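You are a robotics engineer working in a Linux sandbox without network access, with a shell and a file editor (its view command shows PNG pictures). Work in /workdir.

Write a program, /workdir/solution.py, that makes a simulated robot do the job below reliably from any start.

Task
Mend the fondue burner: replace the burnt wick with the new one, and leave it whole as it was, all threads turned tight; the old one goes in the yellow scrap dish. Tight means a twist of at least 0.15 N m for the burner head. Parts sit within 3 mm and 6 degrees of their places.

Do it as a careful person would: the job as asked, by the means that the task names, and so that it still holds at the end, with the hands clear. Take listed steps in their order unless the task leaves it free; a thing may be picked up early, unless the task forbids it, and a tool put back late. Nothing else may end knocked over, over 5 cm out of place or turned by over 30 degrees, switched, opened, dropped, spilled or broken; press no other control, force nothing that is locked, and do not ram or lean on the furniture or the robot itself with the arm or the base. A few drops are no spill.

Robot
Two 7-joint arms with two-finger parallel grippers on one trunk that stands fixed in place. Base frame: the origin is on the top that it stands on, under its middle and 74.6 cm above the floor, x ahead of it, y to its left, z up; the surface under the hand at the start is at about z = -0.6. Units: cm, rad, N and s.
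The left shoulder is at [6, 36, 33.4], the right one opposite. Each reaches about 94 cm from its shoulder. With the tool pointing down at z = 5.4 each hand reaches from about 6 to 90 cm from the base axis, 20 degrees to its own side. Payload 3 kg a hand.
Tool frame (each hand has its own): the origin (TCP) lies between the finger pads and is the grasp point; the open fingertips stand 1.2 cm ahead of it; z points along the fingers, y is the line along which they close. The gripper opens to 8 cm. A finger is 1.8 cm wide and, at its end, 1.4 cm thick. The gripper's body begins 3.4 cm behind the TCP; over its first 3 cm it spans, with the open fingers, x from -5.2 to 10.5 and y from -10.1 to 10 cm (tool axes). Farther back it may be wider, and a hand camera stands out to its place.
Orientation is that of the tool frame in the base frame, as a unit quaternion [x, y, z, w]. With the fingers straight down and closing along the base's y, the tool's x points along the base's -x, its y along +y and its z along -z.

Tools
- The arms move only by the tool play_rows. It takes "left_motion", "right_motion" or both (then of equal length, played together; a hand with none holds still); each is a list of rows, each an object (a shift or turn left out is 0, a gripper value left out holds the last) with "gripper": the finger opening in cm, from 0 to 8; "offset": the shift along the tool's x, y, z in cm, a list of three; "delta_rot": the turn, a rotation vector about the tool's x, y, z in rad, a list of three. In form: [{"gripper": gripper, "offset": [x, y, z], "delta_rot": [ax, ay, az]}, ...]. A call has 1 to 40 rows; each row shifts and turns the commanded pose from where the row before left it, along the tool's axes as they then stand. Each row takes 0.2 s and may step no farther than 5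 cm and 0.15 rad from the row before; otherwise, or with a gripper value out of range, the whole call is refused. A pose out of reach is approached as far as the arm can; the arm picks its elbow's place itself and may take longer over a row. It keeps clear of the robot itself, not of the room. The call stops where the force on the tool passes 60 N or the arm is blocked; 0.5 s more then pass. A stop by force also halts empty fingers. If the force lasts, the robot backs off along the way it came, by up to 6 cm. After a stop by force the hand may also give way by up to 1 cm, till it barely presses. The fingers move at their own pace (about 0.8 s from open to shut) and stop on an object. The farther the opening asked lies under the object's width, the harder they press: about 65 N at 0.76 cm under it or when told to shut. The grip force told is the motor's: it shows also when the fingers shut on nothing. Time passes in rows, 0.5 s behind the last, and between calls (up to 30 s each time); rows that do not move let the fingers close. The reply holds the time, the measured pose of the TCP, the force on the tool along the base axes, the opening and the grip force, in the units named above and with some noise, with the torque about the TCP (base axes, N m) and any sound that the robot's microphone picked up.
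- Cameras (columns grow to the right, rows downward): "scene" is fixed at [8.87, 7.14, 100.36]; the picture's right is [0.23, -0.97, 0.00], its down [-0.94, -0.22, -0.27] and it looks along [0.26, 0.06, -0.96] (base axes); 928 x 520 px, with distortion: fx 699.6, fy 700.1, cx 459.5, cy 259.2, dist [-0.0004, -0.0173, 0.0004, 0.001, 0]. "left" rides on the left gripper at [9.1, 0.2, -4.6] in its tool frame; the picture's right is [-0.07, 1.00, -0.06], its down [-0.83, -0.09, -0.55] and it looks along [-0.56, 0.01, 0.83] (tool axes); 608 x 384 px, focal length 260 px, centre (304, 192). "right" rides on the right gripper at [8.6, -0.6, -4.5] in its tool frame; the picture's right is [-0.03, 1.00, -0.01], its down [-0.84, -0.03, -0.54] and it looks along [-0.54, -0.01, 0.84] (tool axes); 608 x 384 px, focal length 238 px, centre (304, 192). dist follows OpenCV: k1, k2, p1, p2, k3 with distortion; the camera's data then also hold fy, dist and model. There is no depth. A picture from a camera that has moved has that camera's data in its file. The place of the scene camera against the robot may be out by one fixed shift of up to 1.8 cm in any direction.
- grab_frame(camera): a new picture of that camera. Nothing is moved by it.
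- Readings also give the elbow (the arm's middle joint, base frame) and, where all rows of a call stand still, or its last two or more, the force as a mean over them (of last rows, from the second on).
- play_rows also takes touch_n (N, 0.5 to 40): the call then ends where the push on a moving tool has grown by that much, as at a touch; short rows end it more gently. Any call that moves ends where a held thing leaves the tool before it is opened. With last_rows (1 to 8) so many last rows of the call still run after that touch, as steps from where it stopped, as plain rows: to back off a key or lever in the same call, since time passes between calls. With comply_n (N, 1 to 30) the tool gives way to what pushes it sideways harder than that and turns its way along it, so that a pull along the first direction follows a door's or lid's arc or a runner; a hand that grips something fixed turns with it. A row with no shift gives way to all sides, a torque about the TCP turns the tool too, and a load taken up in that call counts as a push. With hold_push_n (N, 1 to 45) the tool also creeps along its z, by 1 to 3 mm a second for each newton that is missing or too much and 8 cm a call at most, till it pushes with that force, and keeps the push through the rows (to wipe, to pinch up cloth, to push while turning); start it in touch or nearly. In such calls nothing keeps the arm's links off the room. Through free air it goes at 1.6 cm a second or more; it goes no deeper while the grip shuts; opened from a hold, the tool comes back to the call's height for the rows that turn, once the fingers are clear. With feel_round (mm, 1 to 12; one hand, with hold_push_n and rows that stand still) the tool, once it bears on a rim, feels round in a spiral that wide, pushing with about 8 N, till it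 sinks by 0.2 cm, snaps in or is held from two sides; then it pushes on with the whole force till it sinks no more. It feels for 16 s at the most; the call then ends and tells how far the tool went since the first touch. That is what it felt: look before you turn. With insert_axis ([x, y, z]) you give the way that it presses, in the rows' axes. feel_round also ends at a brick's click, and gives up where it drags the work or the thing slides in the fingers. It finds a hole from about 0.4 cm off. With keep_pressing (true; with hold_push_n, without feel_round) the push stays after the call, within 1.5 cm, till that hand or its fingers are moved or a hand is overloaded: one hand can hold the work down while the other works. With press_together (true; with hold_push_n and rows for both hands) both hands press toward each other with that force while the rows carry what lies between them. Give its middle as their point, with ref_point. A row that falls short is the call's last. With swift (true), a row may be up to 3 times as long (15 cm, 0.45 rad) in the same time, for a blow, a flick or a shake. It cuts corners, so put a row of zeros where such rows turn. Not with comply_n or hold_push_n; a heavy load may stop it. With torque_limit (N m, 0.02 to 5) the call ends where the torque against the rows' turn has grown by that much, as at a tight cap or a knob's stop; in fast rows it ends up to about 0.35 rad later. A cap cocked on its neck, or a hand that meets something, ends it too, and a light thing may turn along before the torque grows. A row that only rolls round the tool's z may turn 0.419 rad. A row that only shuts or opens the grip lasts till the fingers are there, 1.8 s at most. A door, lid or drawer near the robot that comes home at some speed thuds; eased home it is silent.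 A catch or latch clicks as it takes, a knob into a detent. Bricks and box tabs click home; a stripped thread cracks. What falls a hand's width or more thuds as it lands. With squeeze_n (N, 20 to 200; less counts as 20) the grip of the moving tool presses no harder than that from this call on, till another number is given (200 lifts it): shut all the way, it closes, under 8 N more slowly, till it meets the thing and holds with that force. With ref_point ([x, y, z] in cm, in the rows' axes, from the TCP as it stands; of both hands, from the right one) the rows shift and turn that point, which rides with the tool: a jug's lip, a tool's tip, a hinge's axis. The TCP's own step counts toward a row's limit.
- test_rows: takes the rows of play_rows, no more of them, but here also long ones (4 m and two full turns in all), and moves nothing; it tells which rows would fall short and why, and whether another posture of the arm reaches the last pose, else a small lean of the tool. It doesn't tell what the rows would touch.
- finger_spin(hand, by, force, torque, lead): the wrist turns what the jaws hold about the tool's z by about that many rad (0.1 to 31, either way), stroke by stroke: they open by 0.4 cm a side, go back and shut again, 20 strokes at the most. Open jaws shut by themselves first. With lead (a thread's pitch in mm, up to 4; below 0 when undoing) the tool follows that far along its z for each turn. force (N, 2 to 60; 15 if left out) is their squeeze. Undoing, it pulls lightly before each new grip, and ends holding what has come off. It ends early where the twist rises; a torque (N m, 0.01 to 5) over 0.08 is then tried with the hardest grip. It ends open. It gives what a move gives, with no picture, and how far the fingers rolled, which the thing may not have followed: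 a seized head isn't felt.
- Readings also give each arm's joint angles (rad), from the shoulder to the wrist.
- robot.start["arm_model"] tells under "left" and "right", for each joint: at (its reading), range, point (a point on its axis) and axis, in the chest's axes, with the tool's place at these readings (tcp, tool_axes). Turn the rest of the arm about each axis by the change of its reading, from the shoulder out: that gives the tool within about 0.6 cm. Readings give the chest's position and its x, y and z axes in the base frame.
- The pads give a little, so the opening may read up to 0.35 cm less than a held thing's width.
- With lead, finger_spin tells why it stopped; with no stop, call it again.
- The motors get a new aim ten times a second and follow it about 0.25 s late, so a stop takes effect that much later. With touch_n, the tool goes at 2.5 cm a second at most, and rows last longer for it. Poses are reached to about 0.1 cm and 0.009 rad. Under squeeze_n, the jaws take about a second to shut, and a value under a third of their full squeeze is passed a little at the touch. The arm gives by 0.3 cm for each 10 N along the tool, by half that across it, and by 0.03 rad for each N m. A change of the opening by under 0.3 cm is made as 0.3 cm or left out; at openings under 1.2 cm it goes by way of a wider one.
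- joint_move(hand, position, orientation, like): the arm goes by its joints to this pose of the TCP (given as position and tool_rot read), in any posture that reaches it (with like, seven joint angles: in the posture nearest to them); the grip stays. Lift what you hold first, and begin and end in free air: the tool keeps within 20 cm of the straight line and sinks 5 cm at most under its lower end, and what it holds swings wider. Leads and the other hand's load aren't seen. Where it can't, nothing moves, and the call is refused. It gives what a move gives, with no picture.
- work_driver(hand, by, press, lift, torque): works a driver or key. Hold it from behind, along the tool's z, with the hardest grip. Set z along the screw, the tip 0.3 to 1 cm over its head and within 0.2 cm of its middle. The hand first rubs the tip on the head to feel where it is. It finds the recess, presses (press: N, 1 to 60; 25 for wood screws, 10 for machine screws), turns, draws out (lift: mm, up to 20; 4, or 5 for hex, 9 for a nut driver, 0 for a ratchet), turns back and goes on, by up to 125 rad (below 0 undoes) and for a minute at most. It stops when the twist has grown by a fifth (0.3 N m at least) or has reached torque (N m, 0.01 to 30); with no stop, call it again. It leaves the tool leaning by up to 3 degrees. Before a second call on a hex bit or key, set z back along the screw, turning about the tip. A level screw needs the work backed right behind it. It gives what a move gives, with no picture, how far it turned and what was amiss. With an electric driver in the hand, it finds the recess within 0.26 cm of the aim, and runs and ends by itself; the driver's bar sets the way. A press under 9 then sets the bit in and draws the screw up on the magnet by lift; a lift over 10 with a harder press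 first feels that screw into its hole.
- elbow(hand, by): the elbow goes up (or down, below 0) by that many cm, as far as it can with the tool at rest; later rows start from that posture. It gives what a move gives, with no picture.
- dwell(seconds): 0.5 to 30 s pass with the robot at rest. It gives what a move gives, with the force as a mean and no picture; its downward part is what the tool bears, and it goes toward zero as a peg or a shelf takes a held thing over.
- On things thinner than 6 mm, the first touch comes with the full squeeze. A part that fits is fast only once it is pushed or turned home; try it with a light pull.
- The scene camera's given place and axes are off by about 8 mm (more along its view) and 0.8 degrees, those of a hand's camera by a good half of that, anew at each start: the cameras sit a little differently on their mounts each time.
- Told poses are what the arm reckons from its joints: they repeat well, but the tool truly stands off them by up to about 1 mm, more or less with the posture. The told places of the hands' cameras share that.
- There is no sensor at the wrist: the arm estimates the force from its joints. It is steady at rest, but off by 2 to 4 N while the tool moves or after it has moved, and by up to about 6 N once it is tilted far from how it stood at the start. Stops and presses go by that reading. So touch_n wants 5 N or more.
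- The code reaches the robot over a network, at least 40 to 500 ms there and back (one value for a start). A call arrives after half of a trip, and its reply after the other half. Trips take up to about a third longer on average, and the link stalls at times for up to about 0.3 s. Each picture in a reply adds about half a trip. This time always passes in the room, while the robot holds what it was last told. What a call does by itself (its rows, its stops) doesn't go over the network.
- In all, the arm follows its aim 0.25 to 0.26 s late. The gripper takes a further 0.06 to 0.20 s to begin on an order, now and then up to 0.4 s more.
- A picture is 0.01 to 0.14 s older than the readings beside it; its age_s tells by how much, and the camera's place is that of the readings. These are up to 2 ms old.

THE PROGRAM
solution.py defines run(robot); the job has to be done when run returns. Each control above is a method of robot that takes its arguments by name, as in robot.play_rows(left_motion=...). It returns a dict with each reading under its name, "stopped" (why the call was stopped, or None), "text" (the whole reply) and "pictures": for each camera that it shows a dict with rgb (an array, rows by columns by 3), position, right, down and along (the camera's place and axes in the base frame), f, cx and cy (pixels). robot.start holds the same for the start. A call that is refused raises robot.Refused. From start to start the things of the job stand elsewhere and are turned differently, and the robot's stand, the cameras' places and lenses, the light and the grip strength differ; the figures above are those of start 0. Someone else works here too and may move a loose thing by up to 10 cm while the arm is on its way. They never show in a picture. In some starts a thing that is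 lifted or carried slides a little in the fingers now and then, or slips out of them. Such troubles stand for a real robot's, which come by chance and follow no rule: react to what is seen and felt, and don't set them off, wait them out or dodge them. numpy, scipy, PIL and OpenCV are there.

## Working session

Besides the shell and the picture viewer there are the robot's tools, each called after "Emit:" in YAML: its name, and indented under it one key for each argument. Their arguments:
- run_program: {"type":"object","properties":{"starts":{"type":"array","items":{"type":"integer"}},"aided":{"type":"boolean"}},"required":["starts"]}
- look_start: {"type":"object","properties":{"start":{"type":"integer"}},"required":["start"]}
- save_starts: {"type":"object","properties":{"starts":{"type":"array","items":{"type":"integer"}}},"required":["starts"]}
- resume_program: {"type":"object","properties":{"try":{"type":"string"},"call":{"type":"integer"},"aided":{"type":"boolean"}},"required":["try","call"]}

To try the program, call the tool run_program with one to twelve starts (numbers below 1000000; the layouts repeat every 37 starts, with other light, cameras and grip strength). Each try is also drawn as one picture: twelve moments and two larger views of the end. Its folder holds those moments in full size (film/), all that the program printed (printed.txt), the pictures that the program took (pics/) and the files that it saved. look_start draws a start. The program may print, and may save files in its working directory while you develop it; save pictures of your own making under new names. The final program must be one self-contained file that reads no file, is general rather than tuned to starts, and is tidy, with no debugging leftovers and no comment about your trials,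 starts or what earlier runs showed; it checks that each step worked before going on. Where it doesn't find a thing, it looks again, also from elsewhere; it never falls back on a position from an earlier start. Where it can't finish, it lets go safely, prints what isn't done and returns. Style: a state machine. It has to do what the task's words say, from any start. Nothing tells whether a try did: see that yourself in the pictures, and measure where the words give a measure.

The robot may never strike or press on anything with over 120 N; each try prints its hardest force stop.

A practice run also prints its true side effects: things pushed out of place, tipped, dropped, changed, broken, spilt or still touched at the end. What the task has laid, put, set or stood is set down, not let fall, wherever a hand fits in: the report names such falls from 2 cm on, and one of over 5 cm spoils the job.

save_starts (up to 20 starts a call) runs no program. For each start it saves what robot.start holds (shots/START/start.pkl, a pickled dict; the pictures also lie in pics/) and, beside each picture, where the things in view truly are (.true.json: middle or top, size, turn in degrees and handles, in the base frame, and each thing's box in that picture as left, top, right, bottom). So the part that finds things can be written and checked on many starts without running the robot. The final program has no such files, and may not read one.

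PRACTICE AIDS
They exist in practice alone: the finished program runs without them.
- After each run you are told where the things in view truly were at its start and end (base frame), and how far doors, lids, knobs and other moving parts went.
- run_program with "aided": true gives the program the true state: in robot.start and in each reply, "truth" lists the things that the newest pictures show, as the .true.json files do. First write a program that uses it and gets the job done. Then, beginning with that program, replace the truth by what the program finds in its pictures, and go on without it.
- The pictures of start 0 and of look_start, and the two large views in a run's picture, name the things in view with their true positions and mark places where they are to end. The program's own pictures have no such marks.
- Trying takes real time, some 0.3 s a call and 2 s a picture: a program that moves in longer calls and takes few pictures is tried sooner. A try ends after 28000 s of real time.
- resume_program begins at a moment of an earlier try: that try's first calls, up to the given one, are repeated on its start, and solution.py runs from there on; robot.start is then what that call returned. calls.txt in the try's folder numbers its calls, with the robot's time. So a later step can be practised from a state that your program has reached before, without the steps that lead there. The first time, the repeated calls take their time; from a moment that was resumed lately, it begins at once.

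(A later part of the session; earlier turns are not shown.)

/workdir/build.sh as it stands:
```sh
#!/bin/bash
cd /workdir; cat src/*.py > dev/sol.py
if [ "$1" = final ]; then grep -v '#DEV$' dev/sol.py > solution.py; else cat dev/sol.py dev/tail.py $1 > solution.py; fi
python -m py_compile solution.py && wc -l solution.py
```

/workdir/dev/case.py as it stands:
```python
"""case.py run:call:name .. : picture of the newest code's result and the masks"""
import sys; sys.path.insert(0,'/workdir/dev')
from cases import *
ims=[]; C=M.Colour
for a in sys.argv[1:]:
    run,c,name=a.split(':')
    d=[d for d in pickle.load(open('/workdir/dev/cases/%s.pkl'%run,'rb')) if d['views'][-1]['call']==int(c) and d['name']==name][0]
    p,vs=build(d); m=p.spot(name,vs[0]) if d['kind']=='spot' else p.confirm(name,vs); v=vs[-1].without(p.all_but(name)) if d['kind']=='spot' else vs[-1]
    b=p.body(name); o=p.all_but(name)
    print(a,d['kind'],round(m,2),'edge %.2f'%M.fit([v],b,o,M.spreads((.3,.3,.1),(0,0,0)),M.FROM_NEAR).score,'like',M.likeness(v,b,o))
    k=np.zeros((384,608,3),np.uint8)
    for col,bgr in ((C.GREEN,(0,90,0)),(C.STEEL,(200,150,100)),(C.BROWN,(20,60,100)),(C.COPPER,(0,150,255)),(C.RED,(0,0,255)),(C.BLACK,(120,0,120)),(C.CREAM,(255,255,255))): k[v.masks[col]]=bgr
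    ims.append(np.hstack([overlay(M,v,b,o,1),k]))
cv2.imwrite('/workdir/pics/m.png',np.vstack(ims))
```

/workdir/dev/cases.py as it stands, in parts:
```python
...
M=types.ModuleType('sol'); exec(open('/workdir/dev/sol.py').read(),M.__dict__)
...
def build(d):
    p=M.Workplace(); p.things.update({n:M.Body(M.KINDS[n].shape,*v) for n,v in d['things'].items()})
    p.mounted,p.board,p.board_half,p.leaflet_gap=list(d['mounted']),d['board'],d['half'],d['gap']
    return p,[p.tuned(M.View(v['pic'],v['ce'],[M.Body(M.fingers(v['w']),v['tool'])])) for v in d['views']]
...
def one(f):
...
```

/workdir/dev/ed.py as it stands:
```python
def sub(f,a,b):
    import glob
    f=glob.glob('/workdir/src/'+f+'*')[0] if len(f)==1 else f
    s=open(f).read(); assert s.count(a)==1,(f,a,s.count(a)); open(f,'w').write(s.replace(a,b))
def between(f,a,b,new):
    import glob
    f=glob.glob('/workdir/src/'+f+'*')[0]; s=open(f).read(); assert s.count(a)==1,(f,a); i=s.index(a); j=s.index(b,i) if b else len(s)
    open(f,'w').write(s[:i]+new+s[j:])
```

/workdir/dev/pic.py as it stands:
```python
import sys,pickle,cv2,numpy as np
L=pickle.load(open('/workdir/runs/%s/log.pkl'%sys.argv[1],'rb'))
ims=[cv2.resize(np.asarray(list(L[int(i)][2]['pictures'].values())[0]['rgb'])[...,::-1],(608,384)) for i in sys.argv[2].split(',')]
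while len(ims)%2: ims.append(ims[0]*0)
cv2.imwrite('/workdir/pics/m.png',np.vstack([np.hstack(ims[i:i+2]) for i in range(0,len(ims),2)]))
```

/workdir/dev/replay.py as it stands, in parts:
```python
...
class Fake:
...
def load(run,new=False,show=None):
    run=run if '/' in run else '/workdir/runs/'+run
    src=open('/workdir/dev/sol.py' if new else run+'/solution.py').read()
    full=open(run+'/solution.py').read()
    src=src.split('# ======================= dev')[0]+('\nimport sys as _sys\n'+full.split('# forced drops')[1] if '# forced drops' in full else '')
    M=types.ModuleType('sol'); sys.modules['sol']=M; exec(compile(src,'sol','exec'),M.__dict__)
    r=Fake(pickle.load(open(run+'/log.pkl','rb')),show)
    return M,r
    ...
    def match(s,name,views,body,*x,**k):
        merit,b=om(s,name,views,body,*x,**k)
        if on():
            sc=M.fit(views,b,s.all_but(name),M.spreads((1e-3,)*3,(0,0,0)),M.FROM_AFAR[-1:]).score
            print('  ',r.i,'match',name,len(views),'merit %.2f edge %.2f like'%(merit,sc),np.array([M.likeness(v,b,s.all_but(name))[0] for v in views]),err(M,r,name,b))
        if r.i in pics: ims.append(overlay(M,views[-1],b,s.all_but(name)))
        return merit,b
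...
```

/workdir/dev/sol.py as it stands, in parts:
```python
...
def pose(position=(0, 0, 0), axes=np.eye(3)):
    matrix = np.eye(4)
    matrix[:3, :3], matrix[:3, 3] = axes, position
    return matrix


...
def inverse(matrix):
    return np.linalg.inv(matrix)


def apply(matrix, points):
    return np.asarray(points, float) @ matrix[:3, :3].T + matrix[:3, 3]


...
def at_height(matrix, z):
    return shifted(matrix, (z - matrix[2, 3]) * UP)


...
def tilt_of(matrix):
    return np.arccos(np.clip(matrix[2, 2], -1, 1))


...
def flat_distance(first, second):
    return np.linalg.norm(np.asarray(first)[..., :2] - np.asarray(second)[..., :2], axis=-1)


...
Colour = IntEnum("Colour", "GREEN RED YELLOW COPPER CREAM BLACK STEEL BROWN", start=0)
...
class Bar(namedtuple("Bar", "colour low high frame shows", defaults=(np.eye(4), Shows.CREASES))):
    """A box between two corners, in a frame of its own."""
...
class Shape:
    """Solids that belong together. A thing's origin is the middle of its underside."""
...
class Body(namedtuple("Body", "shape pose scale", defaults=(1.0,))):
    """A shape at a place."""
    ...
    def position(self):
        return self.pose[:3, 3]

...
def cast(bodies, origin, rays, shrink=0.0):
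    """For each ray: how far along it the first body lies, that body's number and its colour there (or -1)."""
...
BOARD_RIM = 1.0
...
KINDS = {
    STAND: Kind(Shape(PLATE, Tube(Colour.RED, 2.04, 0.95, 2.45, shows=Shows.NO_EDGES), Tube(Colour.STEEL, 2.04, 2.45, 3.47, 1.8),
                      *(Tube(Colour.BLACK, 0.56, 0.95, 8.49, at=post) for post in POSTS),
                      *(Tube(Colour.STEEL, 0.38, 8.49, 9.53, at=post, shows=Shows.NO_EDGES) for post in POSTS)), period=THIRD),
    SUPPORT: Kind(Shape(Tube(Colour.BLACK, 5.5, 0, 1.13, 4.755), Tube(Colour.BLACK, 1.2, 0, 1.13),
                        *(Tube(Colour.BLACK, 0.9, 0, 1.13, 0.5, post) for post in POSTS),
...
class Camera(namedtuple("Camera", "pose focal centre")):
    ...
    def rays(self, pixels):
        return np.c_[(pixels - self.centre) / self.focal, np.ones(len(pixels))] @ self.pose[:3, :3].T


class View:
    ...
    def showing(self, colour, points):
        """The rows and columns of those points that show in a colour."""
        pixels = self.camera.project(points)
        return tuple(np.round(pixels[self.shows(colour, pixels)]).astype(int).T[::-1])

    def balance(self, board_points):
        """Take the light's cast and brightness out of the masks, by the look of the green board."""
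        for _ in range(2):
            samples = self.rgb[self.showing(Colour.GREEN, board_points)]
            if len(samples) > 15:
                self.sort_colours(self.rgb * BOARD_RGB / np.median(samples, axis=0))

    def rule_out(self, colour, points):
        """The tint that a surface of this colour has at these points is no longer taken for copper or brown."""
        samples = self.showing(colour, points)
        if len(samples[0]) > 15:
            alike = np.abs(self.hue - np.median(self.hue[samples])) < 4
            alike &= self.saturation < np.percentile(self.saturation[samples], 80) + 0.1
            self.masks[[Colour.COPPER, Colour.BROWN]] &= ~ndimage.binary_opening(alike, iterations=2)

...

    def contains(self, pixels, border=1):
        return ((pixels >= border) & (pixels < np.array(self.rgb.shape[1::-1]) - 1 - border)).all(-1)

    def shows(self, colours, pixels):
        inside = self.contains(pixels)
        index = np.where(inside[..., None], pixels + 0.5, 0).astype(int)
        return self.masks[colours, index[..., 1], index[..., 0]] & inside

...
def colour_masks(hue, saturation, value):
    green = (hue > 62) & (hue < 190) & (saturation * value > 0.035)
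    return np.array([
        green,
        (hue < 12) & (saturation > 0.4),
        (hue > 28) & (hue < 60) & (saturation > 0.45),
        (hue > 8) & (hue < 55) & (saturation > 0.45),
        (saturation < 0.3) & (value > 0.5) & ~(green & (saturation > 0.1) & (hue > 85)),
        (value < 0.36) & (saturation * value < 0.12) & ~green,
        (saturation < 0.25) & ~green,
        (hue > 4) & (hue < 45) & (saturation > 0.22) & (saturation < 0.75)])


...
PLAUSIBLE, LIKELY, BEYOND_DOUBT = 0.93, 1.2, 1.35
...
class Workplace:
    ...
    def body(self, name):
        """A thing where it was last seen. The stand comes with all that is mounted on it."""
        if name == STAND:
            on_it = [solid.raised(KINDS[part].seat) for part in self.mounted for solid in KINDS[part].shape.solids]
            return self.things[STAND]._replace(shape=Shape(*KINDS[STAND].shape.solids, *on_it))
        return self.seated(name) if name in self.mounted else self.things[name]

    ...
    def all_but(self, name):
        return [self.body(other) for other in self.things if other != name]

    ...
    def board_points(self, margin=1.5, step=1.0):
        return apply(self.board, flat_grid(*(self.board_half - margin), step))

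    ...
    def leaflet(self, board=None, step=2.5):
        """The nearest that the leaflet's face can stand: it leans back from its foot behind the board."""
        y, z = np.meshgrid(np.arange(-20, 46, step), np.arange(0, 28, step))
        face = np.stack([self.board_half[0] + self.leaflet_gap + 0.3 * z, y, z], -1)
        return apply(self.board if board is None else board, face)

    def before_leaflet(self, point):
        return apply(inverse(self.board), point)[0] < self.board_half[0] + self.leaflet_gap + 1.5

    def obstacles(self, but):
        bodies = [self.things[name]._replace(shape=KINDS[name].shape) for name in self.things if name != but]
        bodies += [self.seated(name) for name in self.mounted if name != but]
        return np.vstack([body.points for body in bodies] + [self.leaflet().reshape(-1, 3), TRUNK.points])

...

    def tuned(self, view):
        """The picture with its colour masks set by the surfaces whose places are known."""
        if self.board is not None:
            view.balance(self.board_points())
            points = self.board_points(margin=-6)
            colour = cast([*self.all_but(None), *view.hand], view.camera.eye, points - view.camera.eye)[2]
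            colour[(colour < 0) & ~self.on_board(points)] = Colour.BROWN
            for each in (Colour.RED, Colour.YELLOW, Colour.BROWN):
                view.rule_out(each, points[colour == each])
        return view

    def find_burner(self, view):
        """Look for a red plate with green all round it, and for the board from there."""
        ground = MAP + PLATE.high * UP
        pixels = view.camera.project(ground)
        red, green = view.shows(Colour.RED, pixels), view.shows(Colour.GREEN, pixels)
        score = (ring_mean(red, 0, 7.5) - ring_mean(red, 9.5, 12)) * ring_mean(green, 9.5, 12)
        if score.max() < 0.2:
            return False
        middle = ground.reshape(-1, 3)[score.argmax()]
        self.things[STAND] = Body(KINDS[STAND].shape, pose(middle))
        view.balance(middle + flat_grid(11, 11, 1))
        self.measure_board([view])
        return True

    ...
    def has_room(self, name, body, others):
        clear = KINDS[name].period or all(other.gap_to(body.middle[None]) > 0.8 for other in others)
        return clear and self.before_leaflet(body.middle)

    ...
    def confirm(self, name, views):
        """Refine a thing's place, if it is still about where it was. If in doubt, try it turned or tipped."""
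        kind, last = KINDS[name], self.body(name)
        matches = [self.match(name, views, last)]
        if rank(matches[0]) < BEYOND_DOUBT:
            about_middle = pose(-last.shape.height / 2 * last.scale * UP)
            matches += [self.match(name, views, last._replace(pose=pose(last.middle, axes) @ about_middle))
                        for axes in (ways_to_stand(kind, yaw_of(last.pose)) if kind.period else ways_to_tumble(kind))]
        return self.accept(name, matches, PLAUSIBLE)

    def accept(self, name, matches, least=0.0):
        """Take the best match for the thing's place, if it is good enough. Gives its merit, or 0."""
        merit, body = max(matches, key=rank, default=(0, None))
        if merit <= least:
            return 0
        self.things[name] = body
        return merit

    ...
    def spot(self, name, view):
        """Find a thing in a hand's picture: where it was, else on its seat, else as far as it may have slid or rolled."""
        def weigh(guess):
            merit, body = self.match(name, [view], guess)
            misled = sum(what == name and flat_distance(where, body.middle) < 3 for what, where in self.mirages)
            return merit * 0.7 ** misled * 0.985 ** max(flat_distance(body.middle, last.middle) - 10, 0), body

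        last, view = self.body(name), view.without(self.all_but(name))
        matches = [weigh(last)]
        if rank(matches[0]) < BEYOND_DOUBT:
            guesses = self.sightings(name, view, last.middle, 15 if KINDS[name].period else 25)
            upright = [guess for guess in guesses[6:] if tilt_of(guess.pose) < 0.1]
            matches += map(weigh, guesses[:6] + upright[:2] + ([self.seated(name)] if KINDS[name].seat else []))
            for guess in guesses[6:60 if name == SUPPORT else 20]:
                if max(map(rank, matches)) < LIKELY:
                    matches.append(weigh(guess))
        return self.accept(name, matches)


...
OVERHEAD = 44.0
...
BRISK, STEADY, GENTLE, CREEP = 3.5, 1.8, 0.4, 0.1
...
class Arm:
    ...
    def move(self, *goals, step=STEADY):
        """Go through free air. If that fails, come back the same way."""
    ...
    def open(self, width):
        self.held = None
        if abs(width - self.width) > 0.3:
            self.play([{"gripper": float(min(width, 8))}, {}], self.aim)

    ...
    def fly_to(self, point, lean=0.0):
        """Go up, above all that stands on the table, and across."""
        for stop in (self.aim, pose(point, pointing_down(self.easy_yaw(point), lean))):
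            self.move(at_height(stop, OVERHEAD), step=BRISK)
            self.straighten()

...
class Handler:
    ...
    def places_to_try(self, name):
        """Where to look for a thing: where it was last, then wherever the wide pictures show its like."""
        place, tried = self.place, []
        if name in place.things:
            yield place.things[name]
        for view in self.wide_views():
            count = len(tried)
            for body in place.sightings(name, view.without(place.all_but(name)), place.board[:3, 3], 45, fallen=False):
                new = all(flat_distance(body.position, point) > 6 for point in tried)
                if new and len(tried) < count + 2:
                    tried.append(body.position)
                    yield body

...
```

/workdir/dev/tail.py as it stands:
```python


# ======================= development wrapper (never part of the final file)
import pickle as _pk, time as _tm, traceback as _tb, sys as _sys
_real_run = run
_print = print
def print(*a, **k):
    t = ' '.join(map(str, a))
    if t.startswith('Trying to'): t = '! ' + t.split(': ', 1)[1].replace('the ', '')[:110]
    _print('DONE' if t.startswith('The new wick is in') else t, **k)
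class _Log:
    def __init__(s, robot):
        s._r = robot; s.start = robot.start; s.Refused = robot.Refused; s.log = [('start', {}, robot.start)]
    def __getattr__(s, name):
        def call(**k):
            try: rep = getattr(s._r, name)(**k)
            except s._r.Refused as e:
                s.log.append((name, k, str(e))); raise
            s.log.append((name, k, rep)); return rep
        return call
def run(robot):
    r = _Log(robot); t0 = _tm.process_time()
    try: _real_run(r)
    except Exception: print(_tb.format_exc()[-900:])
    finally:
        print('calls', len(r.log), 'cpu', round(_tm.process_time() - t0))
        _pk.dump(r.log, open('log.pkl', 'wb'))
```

View /workdir/pics/m.png

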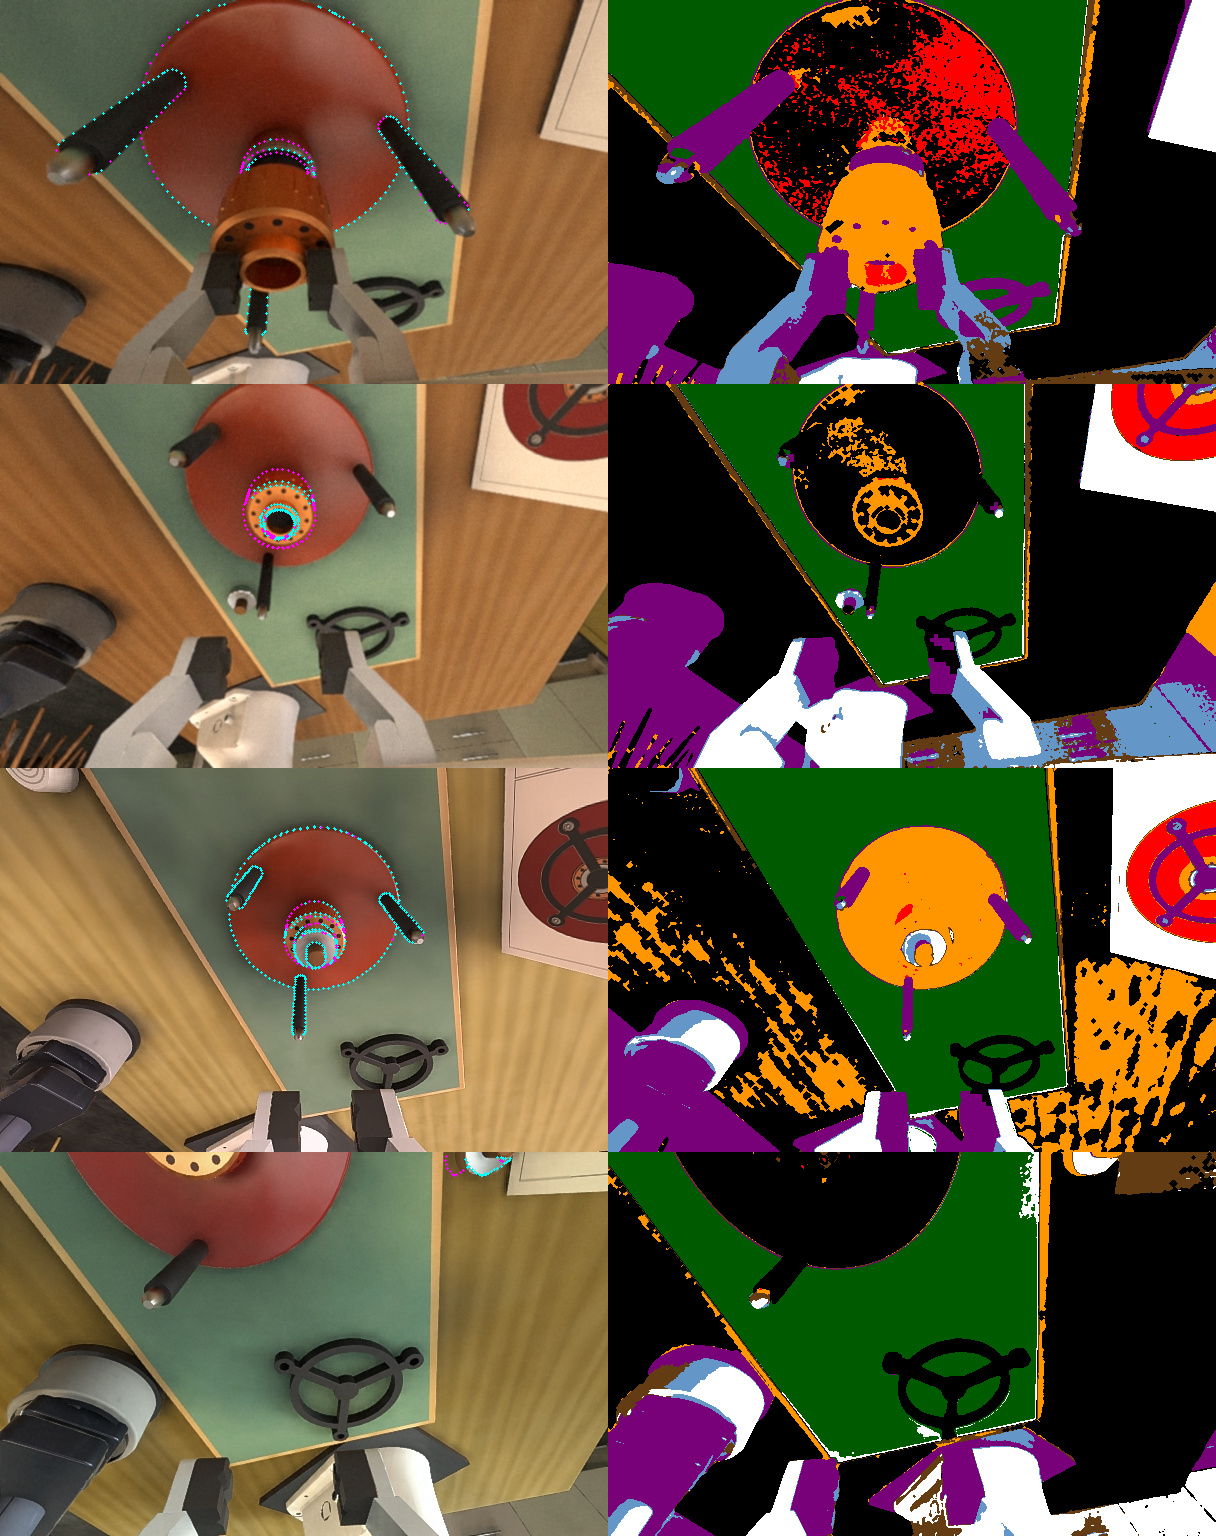

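```bash
cd /workdir && cat > /tmp/e.py <<'E'
import sys; sys.path.insert(0,'/workdir/dev')
from ed import *
between('c','    def rule_out','    def contains','''    def narrow_red(self, plate_points):
        """Let red end just beyond the hue that the stand's plate has."""
        hues = self.hue[self.showing(Colour.RED, plate_points)]
        if len(hues) > 15:
            self.masks[Colour.RED] &= self.hue < max(np.median(hues) + 5, 10)

    def without(self, bodies):
        """The same view, with no colour left where these bodies account for what shows. Brown ones go by their tint."""
        size = self.rgb.shape[1::-1]
        grid = np.stack(np.meshgrid(*(np.arange(1.5, length, 4) for length in size)), -1)
        expected = cast(bodies, self.camera.eye, self.camera.rays(grid.reshape(-1, 2)))[2].reshape(grid.shape[:2])
        agree = self.masks & [cv2.resize(np.float32(expected == colour), size) > 0 for colour in Colour]
        agree[[Colour.STEEL, Colour.COPPER]] = False
        wood = agree[Colour.BROWN]
        if wood.any():
            wood &= ndimage.binary_opening((np.abs(self.hue - np.median(self.hue[wood])) < 4)
                                           & (self.saturation < np.percentile(self.saturation[wood], 80) + 0.1))
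        view = copy(self)
        view.masks = self.masks & ~agree.any(0)
        return view

''')
sub('c','(hue < 12) & (saturation > 0.4)','(hue < 22) & (saturation > 0.35)')
sub('c','(hue > 4) & (hue < 45) & (saturation > 0.22) & (saturation < 0.75)','(hue > 4) & (hue < 55) & (saturation > 0.22) & (saturation < 0.8)')
between('d','    def tuned(self, view):','    def find_burner','''    def tuned(self, view):
        """The picture with its colour masks set by the board and the stand's plate."""
        if self.board is not None:
            points = self.board_points()
            colour = cast([*self.all_but(None), *view.hand], view.camera.eye, points - view.camera.eye)[2]
            view.balance(points)
            view.narrow_red(points[colour == Colour.RED])
        return view

    def singled_out(self, name, view):
        """The picture without the table and without all things but one."""
        ground = Shape(Bar(Colour.GREEN, (*-self.board_half + BOARD_RIM, -1), (*self.board_half - BOARD_RIM, 0)),
                       Bar(Colour.BROWN, (*-self.board_half - 10, -2), (*self.board_half + 10, -1)))
        return view.without([*self.all_but(name), Body(ground, self.board)])

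''')
sub('d','view.without(self.all_but(name))','self.singled_out(name, view)')
sub('f','view.without(place.all_but(name))','place.singled_out(name, view)')
sub('d','''        kind, last = KINDS[name], self.body(name)
        matches = [self.match(name, views, last)]''','''        kind, last, views = KINDS[name], self.body(name), [self.singled_out(name, view) for view in views]
        matches = [self.match(name, views, last)]''')
E
python /tmp/e.py && ./build.sh && python dev/case.py "037_start109:190:burner stand" "037_start109:197:burner head" "037_start105:74:burner stand" "037_start105:449:burner stand"; python dev/replay.py 037_start112 -c 398,480 | grep -v "test " | cut -c1-135 | awk 'NR%1==0' | tail -62; python dev/pic.py 037_start112 404,416,425,468,471,475
```

```text
1815 solution.py
037_start109:190:burner stand confirm 1.25 edge 0.80 like [0.84]
037_start109:197:burner head spot 1.13 edge 0.79 like [0.7]
037_start105:74:burner stand spot 1.39 edge 0.92 like [0.93]
037_start105:449:burner stand spot 1.41 edge 0.95 like [0.92]
   >>> 396 tight 49 -0.09 45 48 51 50 60 73
398 t739 l move<let_go<tighten_head [25.89, 2.51, 10.92] F [1.7, -1.3, 0.0] Tz -0.26 w 3.61 j3,7 0.754 -2.194  
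400 t742 l move<travel<look_at<look_for [25.9, 2.5, 19.65] F [0.9, -0.5, -0.4] Tz -0.17 w 3.61 j3,7 0.813 -1.707  
401 grab left look<look<look_at<look_for<find<square_stand
403 t745 l move<travel<look_at<look_for [20.23, -7.14, 16.77] F [0.8, -1.2, 1.5] Tz -0.07 w 3.61 j3,7 1.07 -1.173  
404 grab left look<look<look_at<look_for<find<grasp
405 t754 l move<fly_to<withdraw<withdraw [20.32, -7.09, 43.99] F [0.5, -1.4, -1.5] Tz -0.2 w 3.61 j3,7 0.77 -1.494  
406 t760 l move<fly_to<withdraw<withdraw [38.87, 55.71, 43.87] F [1.9, -2.4, 0.3] Tz -0.08 w 3.61 j3,7 0.065 -0.826  
407 t761 l move<fly_to<withdraw<withdraw [38.45, 55.89, 43.99] F [2.0, -2.5, 0.2] Tz -0.1 w 3.61 j3,7 0.054 -0.836  
408 t762 l move<fly_to<use<use_arm_for [38.46, 55.88, 43.99] F [2.0, -2.5, 0.2] Tz -0.09 w 3.61 j3,7 0.054 -0.836  
409 t766 l move<fly_to<use<use_arm_for [25.91, 2.42, 44.11] F [0.3, -1.1, 0.0] Tz -0.26 w 3.61 j3,7 0.632 -1.175  
411 t771 l move<travel<look_at<look_for [35.58, -10.85, 15.68] F [2.5, -2.7, 1.0] Tz -0.01 w 3.61 j3,7 2.101 -0.136  
412 grab left look<look<look_at<look_for<find<grasp
414 t781 l open<hover_over<grasp<pick_up<pick_up_ [35.58, -10.85, 15.68] F [2.4, -2.6, 1.0] Tz -0.02 w 3.19 j3,7 2.101 -0.136  
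415 t784 l move<travel<hover_over<grasp [35.31, -10.8, 5.26] F [0.3, -2.2, 0.8] Tz 0.05 w 3.19 j3,7 2.674 -0.353  
416 grab left look<look<grasp<pick_up<pick_up_upright<fit
   >>> 416 Trying to put the snuffer back: the snuffer is no longer where it was.
417 t791 l move<back_away<safely [35.25, -10.91, 8.49] F [0.8, -2.3, -0.1] Tz -0.06 w 3.19 j3,7 2.484 -0.239  
418 t794 l move<fly_to<withdraw<withdraw [35.24, -10.85, 44.05] F [0.5, -2.4, -0.4] Tz -0.26 w 3.19 j3,7 1.119 0.108  
419 t797 l straighten<fly_to<withdraw<withdraw<us [35.24, -10.85, 44.01] F [0.4, -1.5, 0.7] Tz 0.03 w 3.19 j3,7 0.119 0.682  
420 t803 l move<fly_to<withdraw<withdraw [38.42, 55.83, 43.83] F [2.9, -2.4, 0.8] Tz -0.06 w 3.19 j3,7 -0.661 -0.375  
421 t804 l move<fly_to<use<use_arm_for [38.42, 55.83, 43.82] F [2.9, -2.5, 0.7] Tz -0.04 w 3.19 j3,7 -0.661 -0.377  
422 t808 l move<fly_to<use<use_arm_for [25.92, 2.46, 43.87] F [2.5, -0.6, 0.6] Tz -0.09 w 3.19 j3,7 -0.124 -0.742  
424 t813 l move<travel<look_at<look_for [36.82, -11.75, 15.61] F [1.7, -1.5, 0.7] Tz -0.16 w 3.19 j3,7 -0.106 0.262  
425 grab left look<look<look_at<look_for<find<grasp
426 t824 l move<fly_to<withdraw<withdraw [36.75, -11.71, 43.97] F [0.7, -2.3, -1.0] Tz -0.22 w 3.19 j3,7 -0.07 0.297  
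427 t830 l move<fly_to<withdraw<withdraw [38.28, 55.87, 43.99] F [1.8, -2.7, 0.2] Tz -0.08 w 3.19 j3,7 -0.675 -0.353  
428 grab scene scene_view<wide_views<places_to_try<find<grasp<pick_up
429 t832 r move<fly_to<use<use_arm_for [38.14, -55.92, 44.07] F [-2.2, 0.4, 0.6] Tz 0.03 w 4.47 j3,7 -0.323 -0.62  
430 t837 r move<fly_to<use<use_arm_for [25.94, 2.48, 43.91] F [-1.4, -1.0, 1.2] Tz -0.12 w 4.47 j3,7 0.351 -0.929  
432 t842 r move<travel<look_at<look_for [35.75, -10.64, 15.51] F [-2.2, -0.9, 2.0] Tz -0.07 w 4.47 j3,7 0.613 0.934  
433 grab right look<look<look_at<look_for<find<grasp
437 t859 r move<travel<look_at<look_for [34.54, -9.09, 13.86] F [-0.8, 0.4, 2.5] Tz -0.03 w 4.47 j3,7 0.546 -0.654  
438 grab right look<look<look_at<look_for<find<grasp
440 t871 r move<travel<look_at<look_for [27.84, 12.45, 16.63] F [-2.2, 0.5, 1.5] Tz 0.0 w 4.47 j3,7 0.691 -0.754  
441 grab right look<look<look_at<look_for<find<grasp
446 t883 r move<travel<look_at<look_for [21.99, 39.47, 13.81] F [-0.4, -0.9, 1.1] Tz -0.39 w 4.47 j3,7 0.403 1.239  
447 grab right look<look<look_at<look_for<find<grasp
456 t892 r move<travel<look_at<look_for [20.46, 41.26, 13.81] F [-1.8, -0.9, 1.1] Tz 0.03 w 4.47 j3,7 0.386 1.515  
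457 grab right look<look<look_at<look_for<find<grasp
460 t903 r move<travel<look_at<wide_views [22.58, 4.74, 30.14] F [-1.2, 1.2, 0.9] Tz -0.21 w 4.47 j3,7 0.464 -0.349  
461 grab right look<look<look_at<wide_views<places_to_try<find
462 t906 r move<fly_to<withdraw<withdraw [22.62, 4.78, 43.95] F [-2.4, 0.3, 1.5] Tz -0.07 w 4.47 j3,7 0.408 -0.361  
463 t911 r move<fly_to<withdraw<withdraw [38.29, -55.82, 44.07] F [-1.6, 1.5, 1.0] Tz -0.01 w 4.47 j3,7 -0.379 -0.585  
464 t912 l move<fly_to<use<use_arm_for [38.29, 55.85, 44.01] F [1.0, -2.3, 0.9] Tz -0.14 w 3.19 j3,7 -0.674 -0.353  
465 t917 l move<fly_to<use<use_arm_for [25.94, 2.39, 43.96] F [1.5, -1.3, 0.7] Tz 0.04 w 3.19 j3,7 -0.166 -0.714  
467 t924 l move<travel<look_at<look_for [53.21, 47.98, 15.72] F [1.4, -2.8, 1.5] Tz -0.03 w 3.19 j3,7 -0.906 -1.487  
468 grab left look<look<look_at<look_for<find<grasp
470 t931 l move<travel<look_at<look_for [56.46, 59.12, 15.7] F [0.9, -2.3, 1.3] Tz -0.11 w 3.19 j3,7 -0.876 -1.466  
471 grab left look<look<look_at<look_for<find<grasp
473 t941 l move<travel<look_at<look_for [62.13, 77.37, 15.66] F [0.6, -2.9, 0.3] Tz 0.0 w 3.19 j3,7 -0.724 -1.658  ['the left wrist lea
474 grab left look<look<look_at<look_for<find<grasp
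476 t959 l move<travel<look_at<look_for [40.83, 6.5, 17.3] F [1.5, -0.4, 0.7] Tz -0.02 w 3.19 j3,7 -0.576 -0.496  ['the left wrist lean
477 t963 l move<travel<look_at<look_for [19.95, 1.87, 17.84] F [2.0, -0.9, 1.0] Tz -0.02 w 3.19 j3,7 -0.342 -0.089  
478 grab left look<look<look_at<look_for<find<grasp
480 t976 l move<travel<look_at<look_for [36.87, -11.87, 15.73] F [0.0, -2.5, 1.4] Tz 0.07 w 3.19 j3,7 -0.445 0.15  
log endsTraceback (most recent call last):
  File "/workdir/dev/pic.py", line 3, in <module>
    ims=[cv2.resize(np.asarray(list(L[int(i)][2]['pictures'].values())[0]['rgb'])[...,::-1],(608,384)) for i in sys.argv[2].split(',')]
                               ~~~~~~~~~~~~~~~~~~~~~~~~~~~~~~~~~~~~~~~^^^
IndexError: list index out of range
```

```bash
cd /workdir && python dev/pic.py 037_start112 412,416,428,468,471,474
```

```text
(no output)
```

View /workdir/pics/m.png

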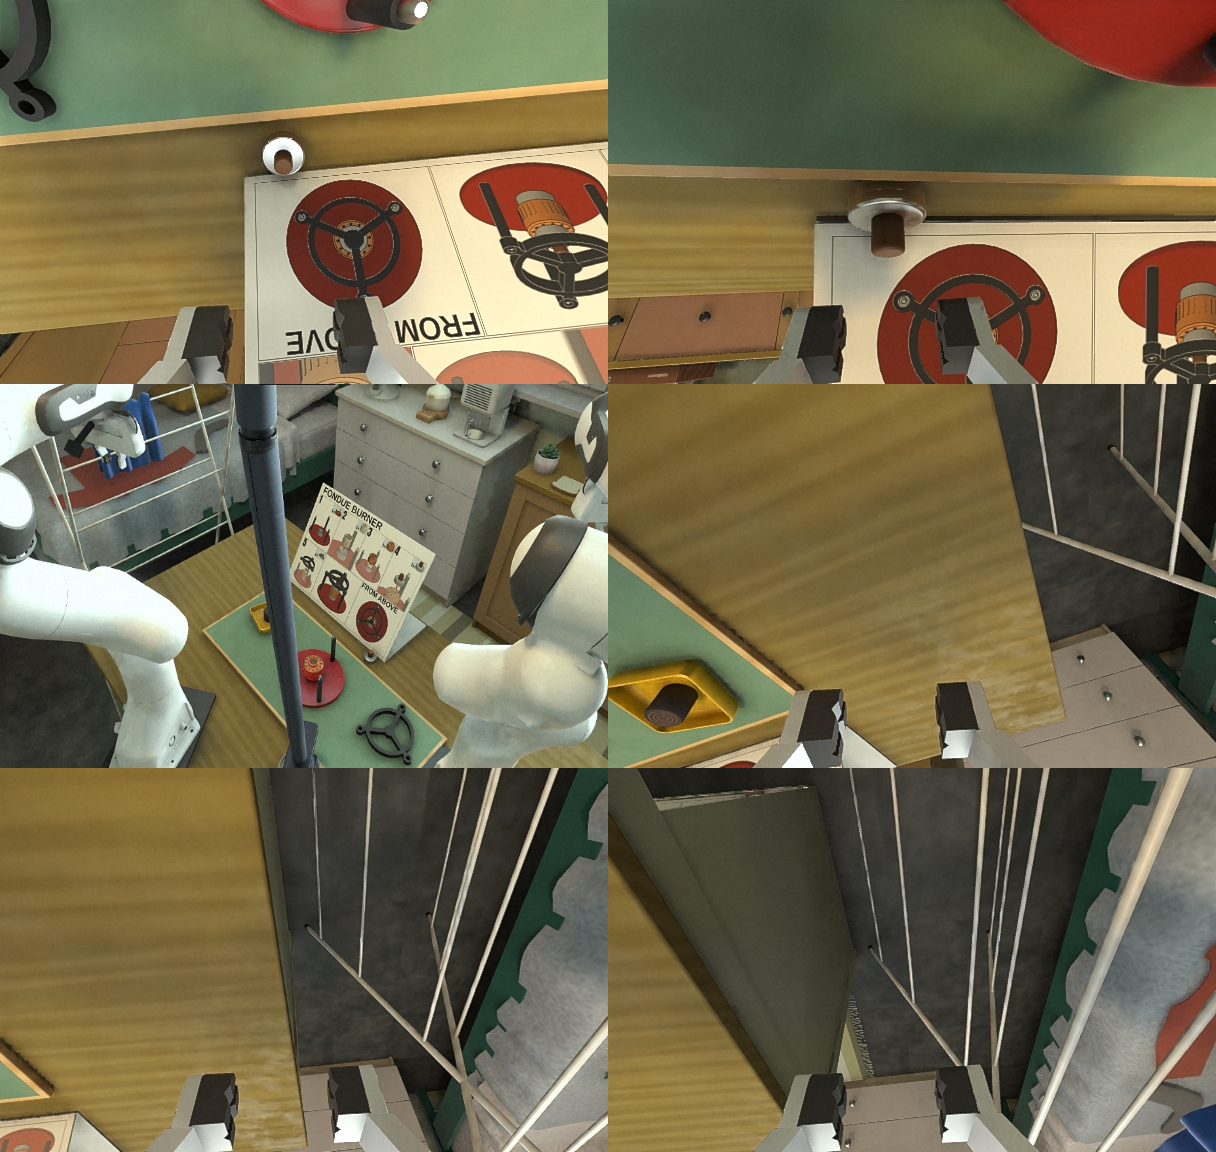

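```bash
cd /workdir && cat > /tmp/t3.py <<'E'
import sys; sys.path.insert(0,'/workdir/dev')
from cases import *
last=None
for d in pickle.load(open('/workdir/dev/cases/037_start112.pkl','rb')):
    c=d['views'][-1]['call']
    if 'snuffer' in d['things'] and c!=last:
        last=c; p,vs=build(d)
        if d['name']=='snuffer':
            M.PLAUSIBLE=0
            m=p.spot('snuffer',vs[0]) if d['kind']=='spot' else p.confirm('snuffer',vs)
            print(c,d['kind'],'old %.2f new %.2f'%(d['old'],m),p.things['snuffer'].position,'%.0f'%np.degrees(M.tilt_of(p.things['snuffer'].pose)))
        elif c<404:
            b=p.things['snuffer']; b2=b._replace(pose=M.pose((35.3,-10.8,b.position[2]-1.15)))
            print(c,'%.1f/%.1f'%tuple(p.match('snuffer',vs[-1:],x)[0] for x in (b,b2)),end='; ')
E
python /tmp/t3.py
```

```text
96 1.3/0.0; 100 1.3/0.0; 120 1.3/0.0; 123 1.3/0.0; 126 1.2/0.0; 213 0.0/0.0; 225 0.0/0.0; 228 0.0/1.2; 232 0.0/0.0; 241 0.0/1.2; 253 0.0/0.0; 261 0.0/0.0; 266 0.0/0.0; 277 0.0/0.0; 280 0.0/0.0; 289 0.0/0.0; 296 0.0/0.0; 300 0.0/0.0; 310 0.0/0.0; 313 0.0/0.0; 323 0.0/0.0; 326 0.0/0.0; 330 0.0/0.0; 401 0.0/0.0; 404 spot old 0.86 new 0.79 [  9.39 -28.23   0.24] 0
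412 spot old 1.06 new 1.06 [ 36.72 -11.75  -1.38] 0
416 confirm old 0.00 new 0.90 [ 36.62 -11.68  -1.13] 0
425 spot old 0.84 new 1.21 [ 37.08 -12.12  -1.68] 15
433 spot old 0.89 new 1.04 [ 36.71 -11.65  -1.32] 0
438 spot old 0.87 new 1.26 [ 36.54 -11.63  -0.64] 0
441 spot old 0.57 new 0.00 [27.81 12.46  0.16] 0
447 spot old 0.83 new 0.83 [14.06 44.88  0.86] 105
457 spot old 0.82 new 0.83 [14.08 45.06  0.2 ] 95
468 spot old 0.81 new 0.81 [55.78 58.04 -0.01] 74
471 spot old 0.78 new 0.75 [70.24 48.92  0.42] 87
474 spot old 0.80 new 0.65 [74.04 63.48  1.22] 123
478 spot old 0.64 new 0.92 [ 36.06 -11.04  -0.31] 0
481 spot old 0.77 new 1.10 [ 36.7  -11.75  -1.39] 0
600 spot old 0.84 new 1.19 [ 37.02 -12.11  -1.54] 15
603 confirm old 1.01 new 1.01 [ 36.57 -11.66  -1.04] 0
621 spot old 1.33 new 1.33 [22.79 -8.72 -0.03] 0
625 confirm old 1.23 new 1.23 [22.8  -8.73  0.04] 0
```

```bash
cd /workdir && python - <<'E'
import pickle
L=pickle.load(open('/workdir/runs/037_start112/log.pkl','rb'))
print([i for i,l in enumerate(L) if l[0]=='grab_frame' and 120<i<230])
import collections
print(collections.Counter(l[0] for l in L[481:600]))
print([l[2]['text'][:150] for l in L[490:600:50] if l[0]=='test_rows'])
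for i in range(210,228):
    n,k,r=L[i]
    if n=='play_rows':
        h='left' if 'left_motion' in k else 'right'; print(i,h,r[h+'_position'],r[h+'_ft_force'],r[h+'_width'])
E
python dev/pic.py 037_start112 126,213,216,225
```

```text
[123, 126, 213, 216, 225, 228]
Counter({'test_rows': 105, 'play_rows': 11, 'grab_frame': 3})
['left hand would fall short: row 7, 8, 9, 10 (row 7: the arm would meet the other arm; short by 1.9 cm and 0.0 rad; no clear posture reaches the last p', 'left hand would fall short: row 4, 5, 6, 7 (row 4: the arm would meet the other arm; short by 2.0 cm and 0.0 rad; no clear posture reaches the last po']
210 left [25.9, 2.43, 7.56] [-0.7, 2.5, 10.0] 2.6
211 left [25.9, 2.43, 7.56] [0.2, 0.6, 3.9] 2.6
212 left [25.82, 2.51, 10.71] [0.0, -1.4, -2.3] 2.6
215 left [12.84, -5.54, 7.82] [0.8, -2.1, 0.5] 2.55
218 left [12.85, -5.54, 8.33] [1.1, -1.6, 1.3] 2.55
219 left [12.85, -5.58, 5.93] [0.4, -0.4, 1.2] 2.55
220 left [12.88, -5.59, 5.05] [0.1, -1.4, 1.9] 2.55
221 left [12.88, -5.59, 5.04] [0.2, -1.2, 1.6] 3.56
222 left [12.74, -5.52, 9.03] [0.7, -0.9, -1.6] 3.56
224 left [42.3, 19.29, 16.2] [0.4, -3.5, 0.5] 3.56
227 left [25.92, 2.41, 19.61] [2.2, -1.1, 0.0] 3.56
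```

View /workdir/pics/m.png

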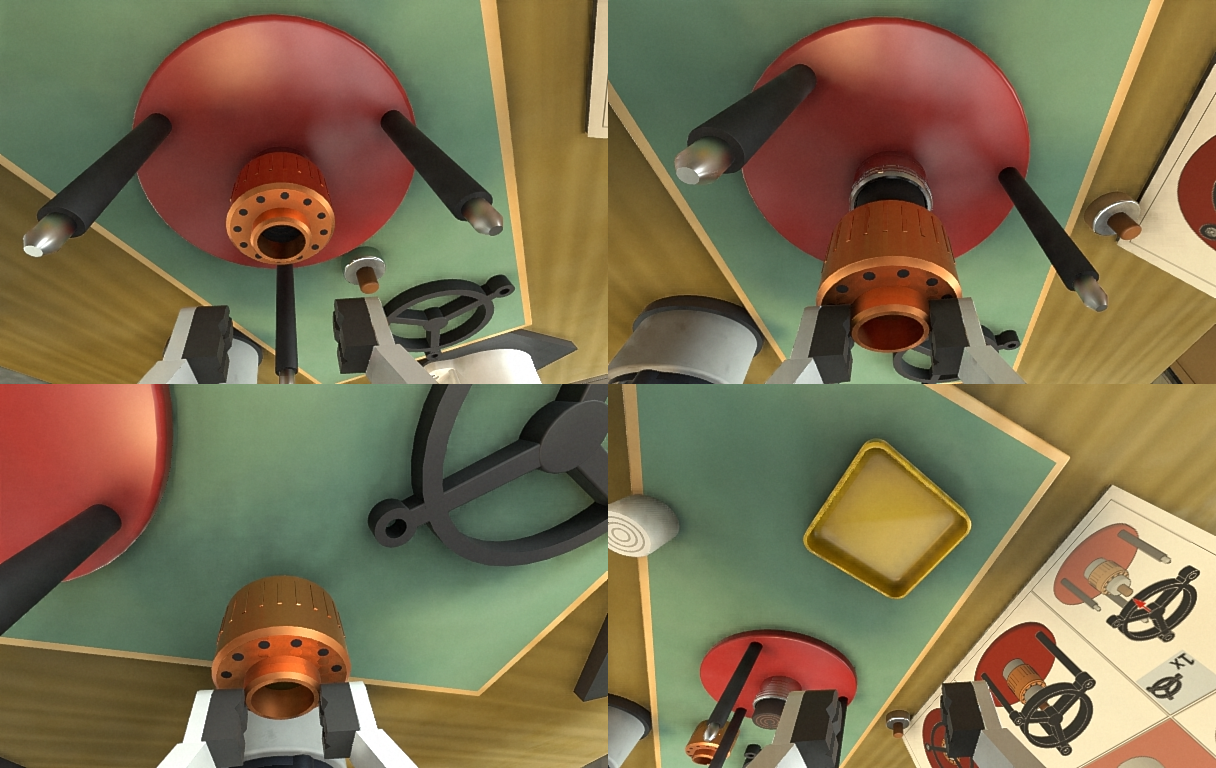

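```bash
cd /workdir && cat > /tmp/e.py <<'E'
import sys; sys.path.insert(0,'/workdir/dev')
from ed import *
between('d','    def before_leaflet','    def obstacles','''    def in_work_area(self, point):
        """Whether a point lies on or beside the board, before the leaflet. The hands go nowhere else."""
        x, y, _ = apply(inverse(self.board), point)
        return -self.board_half[0] - 17 < x < self.board_half[0] + self.leaflet_gap + 1.5 and abs(y) < self.board_half[1] + 6

''')
sub('d','self.before_leaflet(','self.in_work_area(')
sub('d','return self.accept(name, matches, PLAUSIBLE)','return self.accept(name, matches, 0.9 * PLAUSIBLE)')
E
python /tmp/e.py && ./build.sh; python dev/replay.py 037_start102 -c 1,34 | cut -c1-250 | tail -24; python dev/pic.py 037_start104 224,227
```

```text
1817 solution.py
10 grab right look<look<calibrate<cal<use<use_arm_for
11 t25 r move<calibrate<cal<use [31.88, 8.87, 23.95] F [0.0, 1.9, 1.2] Tz -0.03 w 8.0 j3,7 0.405 -1.74  
12 grab right look<look<calibrate<cal<use<use_arm_for
13 t27 r move<calibrate<cal<use [37.53, 8.99, 17.72] F [-1.6, 0.7, 0.8] Tz -0.07 w 8.0 j3,7 0.283 -1.524  
14 grab right look<look<calibrate<cal<use<use_arm_for
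15 t31 r move<calibrate<cal<use [38.6, 12.41, 17.23] F [0.4, 0.0, -0.2] Tz -0.07 w 8.0 j3,7 0.117 -0.18  
16 grab right look<look<calibrate<cal<use<use_arm_for
17 t34 r move<calibrate<cal<use [37.49, 9.06, 23.85] F [0.3, 0.9, 1.2] Tz 0.06 w 8.0 j3,7 0.054 0.611  
18 grab right look<look<calibrate<cal<use<use_arm_for
20 t40 r move<travel<look_at<look_for [36.37, 32.05, 17.12] F [0.3, 0.4, 0.2] Tz 0.06 w 8.0 j3,7 0.197 -0.168  
21 grab right look<look<look_at<look_for<find<survey
22 t44 r move<fly_to<withdraw<withdraw [36.32, 31.97, 42.18] F [0.7, 0.5, 0.6] Tz 0.05 w 8.0 j3,7 0.162 -0.218  ['right hand out of reach, approached as far as the arm can: row 8 (row 8: the arm is stretched; short by 1.9 cm and 0.0 rad)']
23 t45 r move<fly_to<withdraw<withdraw [36.26, 31.86, 42.35] F [-0.3, 0.8, 1.3] Tz 0.04 w 8.0 j3,7 0.162 -0.218  ['right hand out of reach, approached as far as the arm can: row 1 (row 1: the arm is stretched; short by 1.6 cm and 0.0 rad)']
24 t47 r move<fly_to<withdraw<withdraw [36.45, 31.94, 17.04] F [-0.5, 0.1, 1.4] Tz -0.07 w 8.0 j3,7 0.106 -0.202  
   >>> 24 Trying to find the burner, the dish and the new wick: the right hand did not get to where it was sent: out of reach.
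25 t49 r move<back_away<safely [36.44, 31.97, 20.25] F [0.1, 1.3, 1.7] Tz -0.08 w 8.0 j3,7 0.112 -0.202  
27 t51 r move<travel<look_at<look_for [34.33, 30.67, 16.64] F [0.4, 0.0, 1.3] Tz 0.06 w 8.0 j3,7 0.239 -0.82  
28 grab right look<look<look_at<look_for<find<survey
29 t54 r move<fly_to<withdraw<withdraw [34.24, 30.65, 43.99] F [-0.3, 1.5, 0.4] Tz 0.06 w 8.0 j3,7 0.283 -0.86  
30 t62 r move<fly_to<withdraw<withdraw [38.46, -55.77, 44.05] F [0.2, 0.5, 0.4] Tz 0.12 w 8.0 j3,7 -0.389 -0.572  
31 grab scene scene_view<wide_views<places_to_try<find<survey
32 t64 r move<fly_to<use<use_arm_for [38.46, -55.77, 44.05] F [0.3, 0.7, 0.5] Tz 0.12 w 8.0 j3,7 -0.389 -0.574  
33 t69 r move<fly_to<use<use_arm_for [34.88, 7.84, 43.98] F [-0.2, 0.8, 0.8] Tz 0.08 w 8.0 j3,7 0.279 -0.822  
log endsTraceback (most recent call last):
  File "/workdir/dev/pic.py", line 3, in <module>
    ims=[cv2.resize(np.asarray(list(L[int(i)][2]['pictures'].values())[0]['rgb'])[...,::-1],(608,384)) for i in sys.argv[2].split(',')]
                               ~~~~~~~~~~~~~~~~~~~~~~~~~~~~~~~~~~~~~~~^^^
IndexError: list index out of range
```

```bash
cd /workdir && ls shots | tr '\n' ' '; ls dev/*.py | tr '\n' ' '
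```

```text
0 1 10 11 12 13 14 15 16 17 18 19 2 20 21 22 23 24 25 26 27 28 29 3 30 31 32 33 34 35 36 37 4 41 5 53 6 7 8 9 dev/cands.py dev/case.py dev/cases.py dev/collect.py dev/cols.py dev/dims.py dev/dims2.py dev/drop.py dev/e1.py dev/e10.py dev/e2.py dev/e3.py dev/e4.py dev/e5.py dev/e6.py dev/e7.py dev/e8.py dev/e9.py dev/ed.py dev/g1.py dev/geo.py dev/lay.py dev/lib0.py dev/merits.py dev/mont.py dev/olds.py dev/pic.py dev/replay.py dev/rises.py dev/snap.py dev/sol.py dev/solution_029.py dev/sounds.py dev/spins.py dev/t_leaf.py dev/t_scene.py dev/tail.py dev/truth.py dev/views.py dev/worse.py dev/x1.py dev/x2.py dev/zoom.py 
```

```bash
cd /workdir && cat > /tmp/e.py <<'E'
import sys; sys.path.insert(0,'/workdir/dev')
from ed import *
sub('e','''            self.move(at_height(stop, OVERHEAD), step=BRISK)
''','''            stretched_by = max(flat_distance(stop[:3, 3], self.shoulder) - 70, 0)
            self.move(at_height(stop, OVERHEAD - 1.5 * stretched_by), step=BRISK)
''')
E
python /tmp/e.py && ./build.sh; cat dev/t_scene.py; python dev/case.py "037_start104:227:new wick"
```

```text
1818 solution.py
import sys; sys.path.insert(0,'/workdir/dev')
from sol import *
import pickle,json,time,os
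def true_pose(th):
    y=np.radians(th['yaw']+90); c=np.array(th['centre'],float); c[2]=th['foot_top_z'][0]
    if th['name']=='pot support': c-=1.1*heading(y)
    return pose(c,turn(y*UP))
for s in sorted(map(int,sys.argv[1:] or os.listdir('/workdir/shots'))):
    st=pickle.load(open(f'/workdir/shots/{s}/start.pkl','rb')); T={}
    for c in ('scene','left','right'):
        for t in json.load(open(f'/workdir/shots/{s}/pics/000_{c}.true.json'))['things']: T[t['name']]=t
    t0=time.time(); v=View(st['pictures']['scene']); w=Workplace()
    if not w.find_burner(v): print(s,'no burner'); continue
    h=T.get('burner head') or T.get('snuffer') or T.get('pot support'); M=true_pose(h) if h else np.eye(4)
    out='%d stand %.1f board %s yaw %.2f half %s dens %.3f %.3f'%(s,flat_distance(M[:3,3],w.things[STAND].position),np.round(apply(inverse(M),w.board[:3,3])[:2],1),wrap(bearing(w.board[:3,0])-bearing(M[:3,0])),np.round(w.board_half,1),w.leaflet_likeness(v,w.board),w.leaflet_likeness(v,w.board@pose(axes=turn(np.pi*UP))))
    v.balance(w.board_points())
    for n in (DISH,NEW_WICK):
        c=[b for b in w.sightings(n,v,w.board[:3,3],45,tumbled=False) if apply(inverse(w.board),b.position)[0]<w.board_half[0]+3]
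        if c:
            o=[b for b in c if flat_distance(b.position,c[0].position)>6]
            out+=' | %s err %.1f like %.2f next %.2f'%(n[-4:],flat_distance(c[0].position,T[n]['centre']) if n in T else -1,likeness(v,c[0],w.all_but(n))[0],likeness(v,o[0],w.all_but(n))[0] if o else 0)
            w.things[n]=c[0]
        else: out+=' | none'
    print(out,'%.1fs'%(time.time()-t0))
037_start104:227:new wick confirm 0 edge 0.05 like [0.]
```

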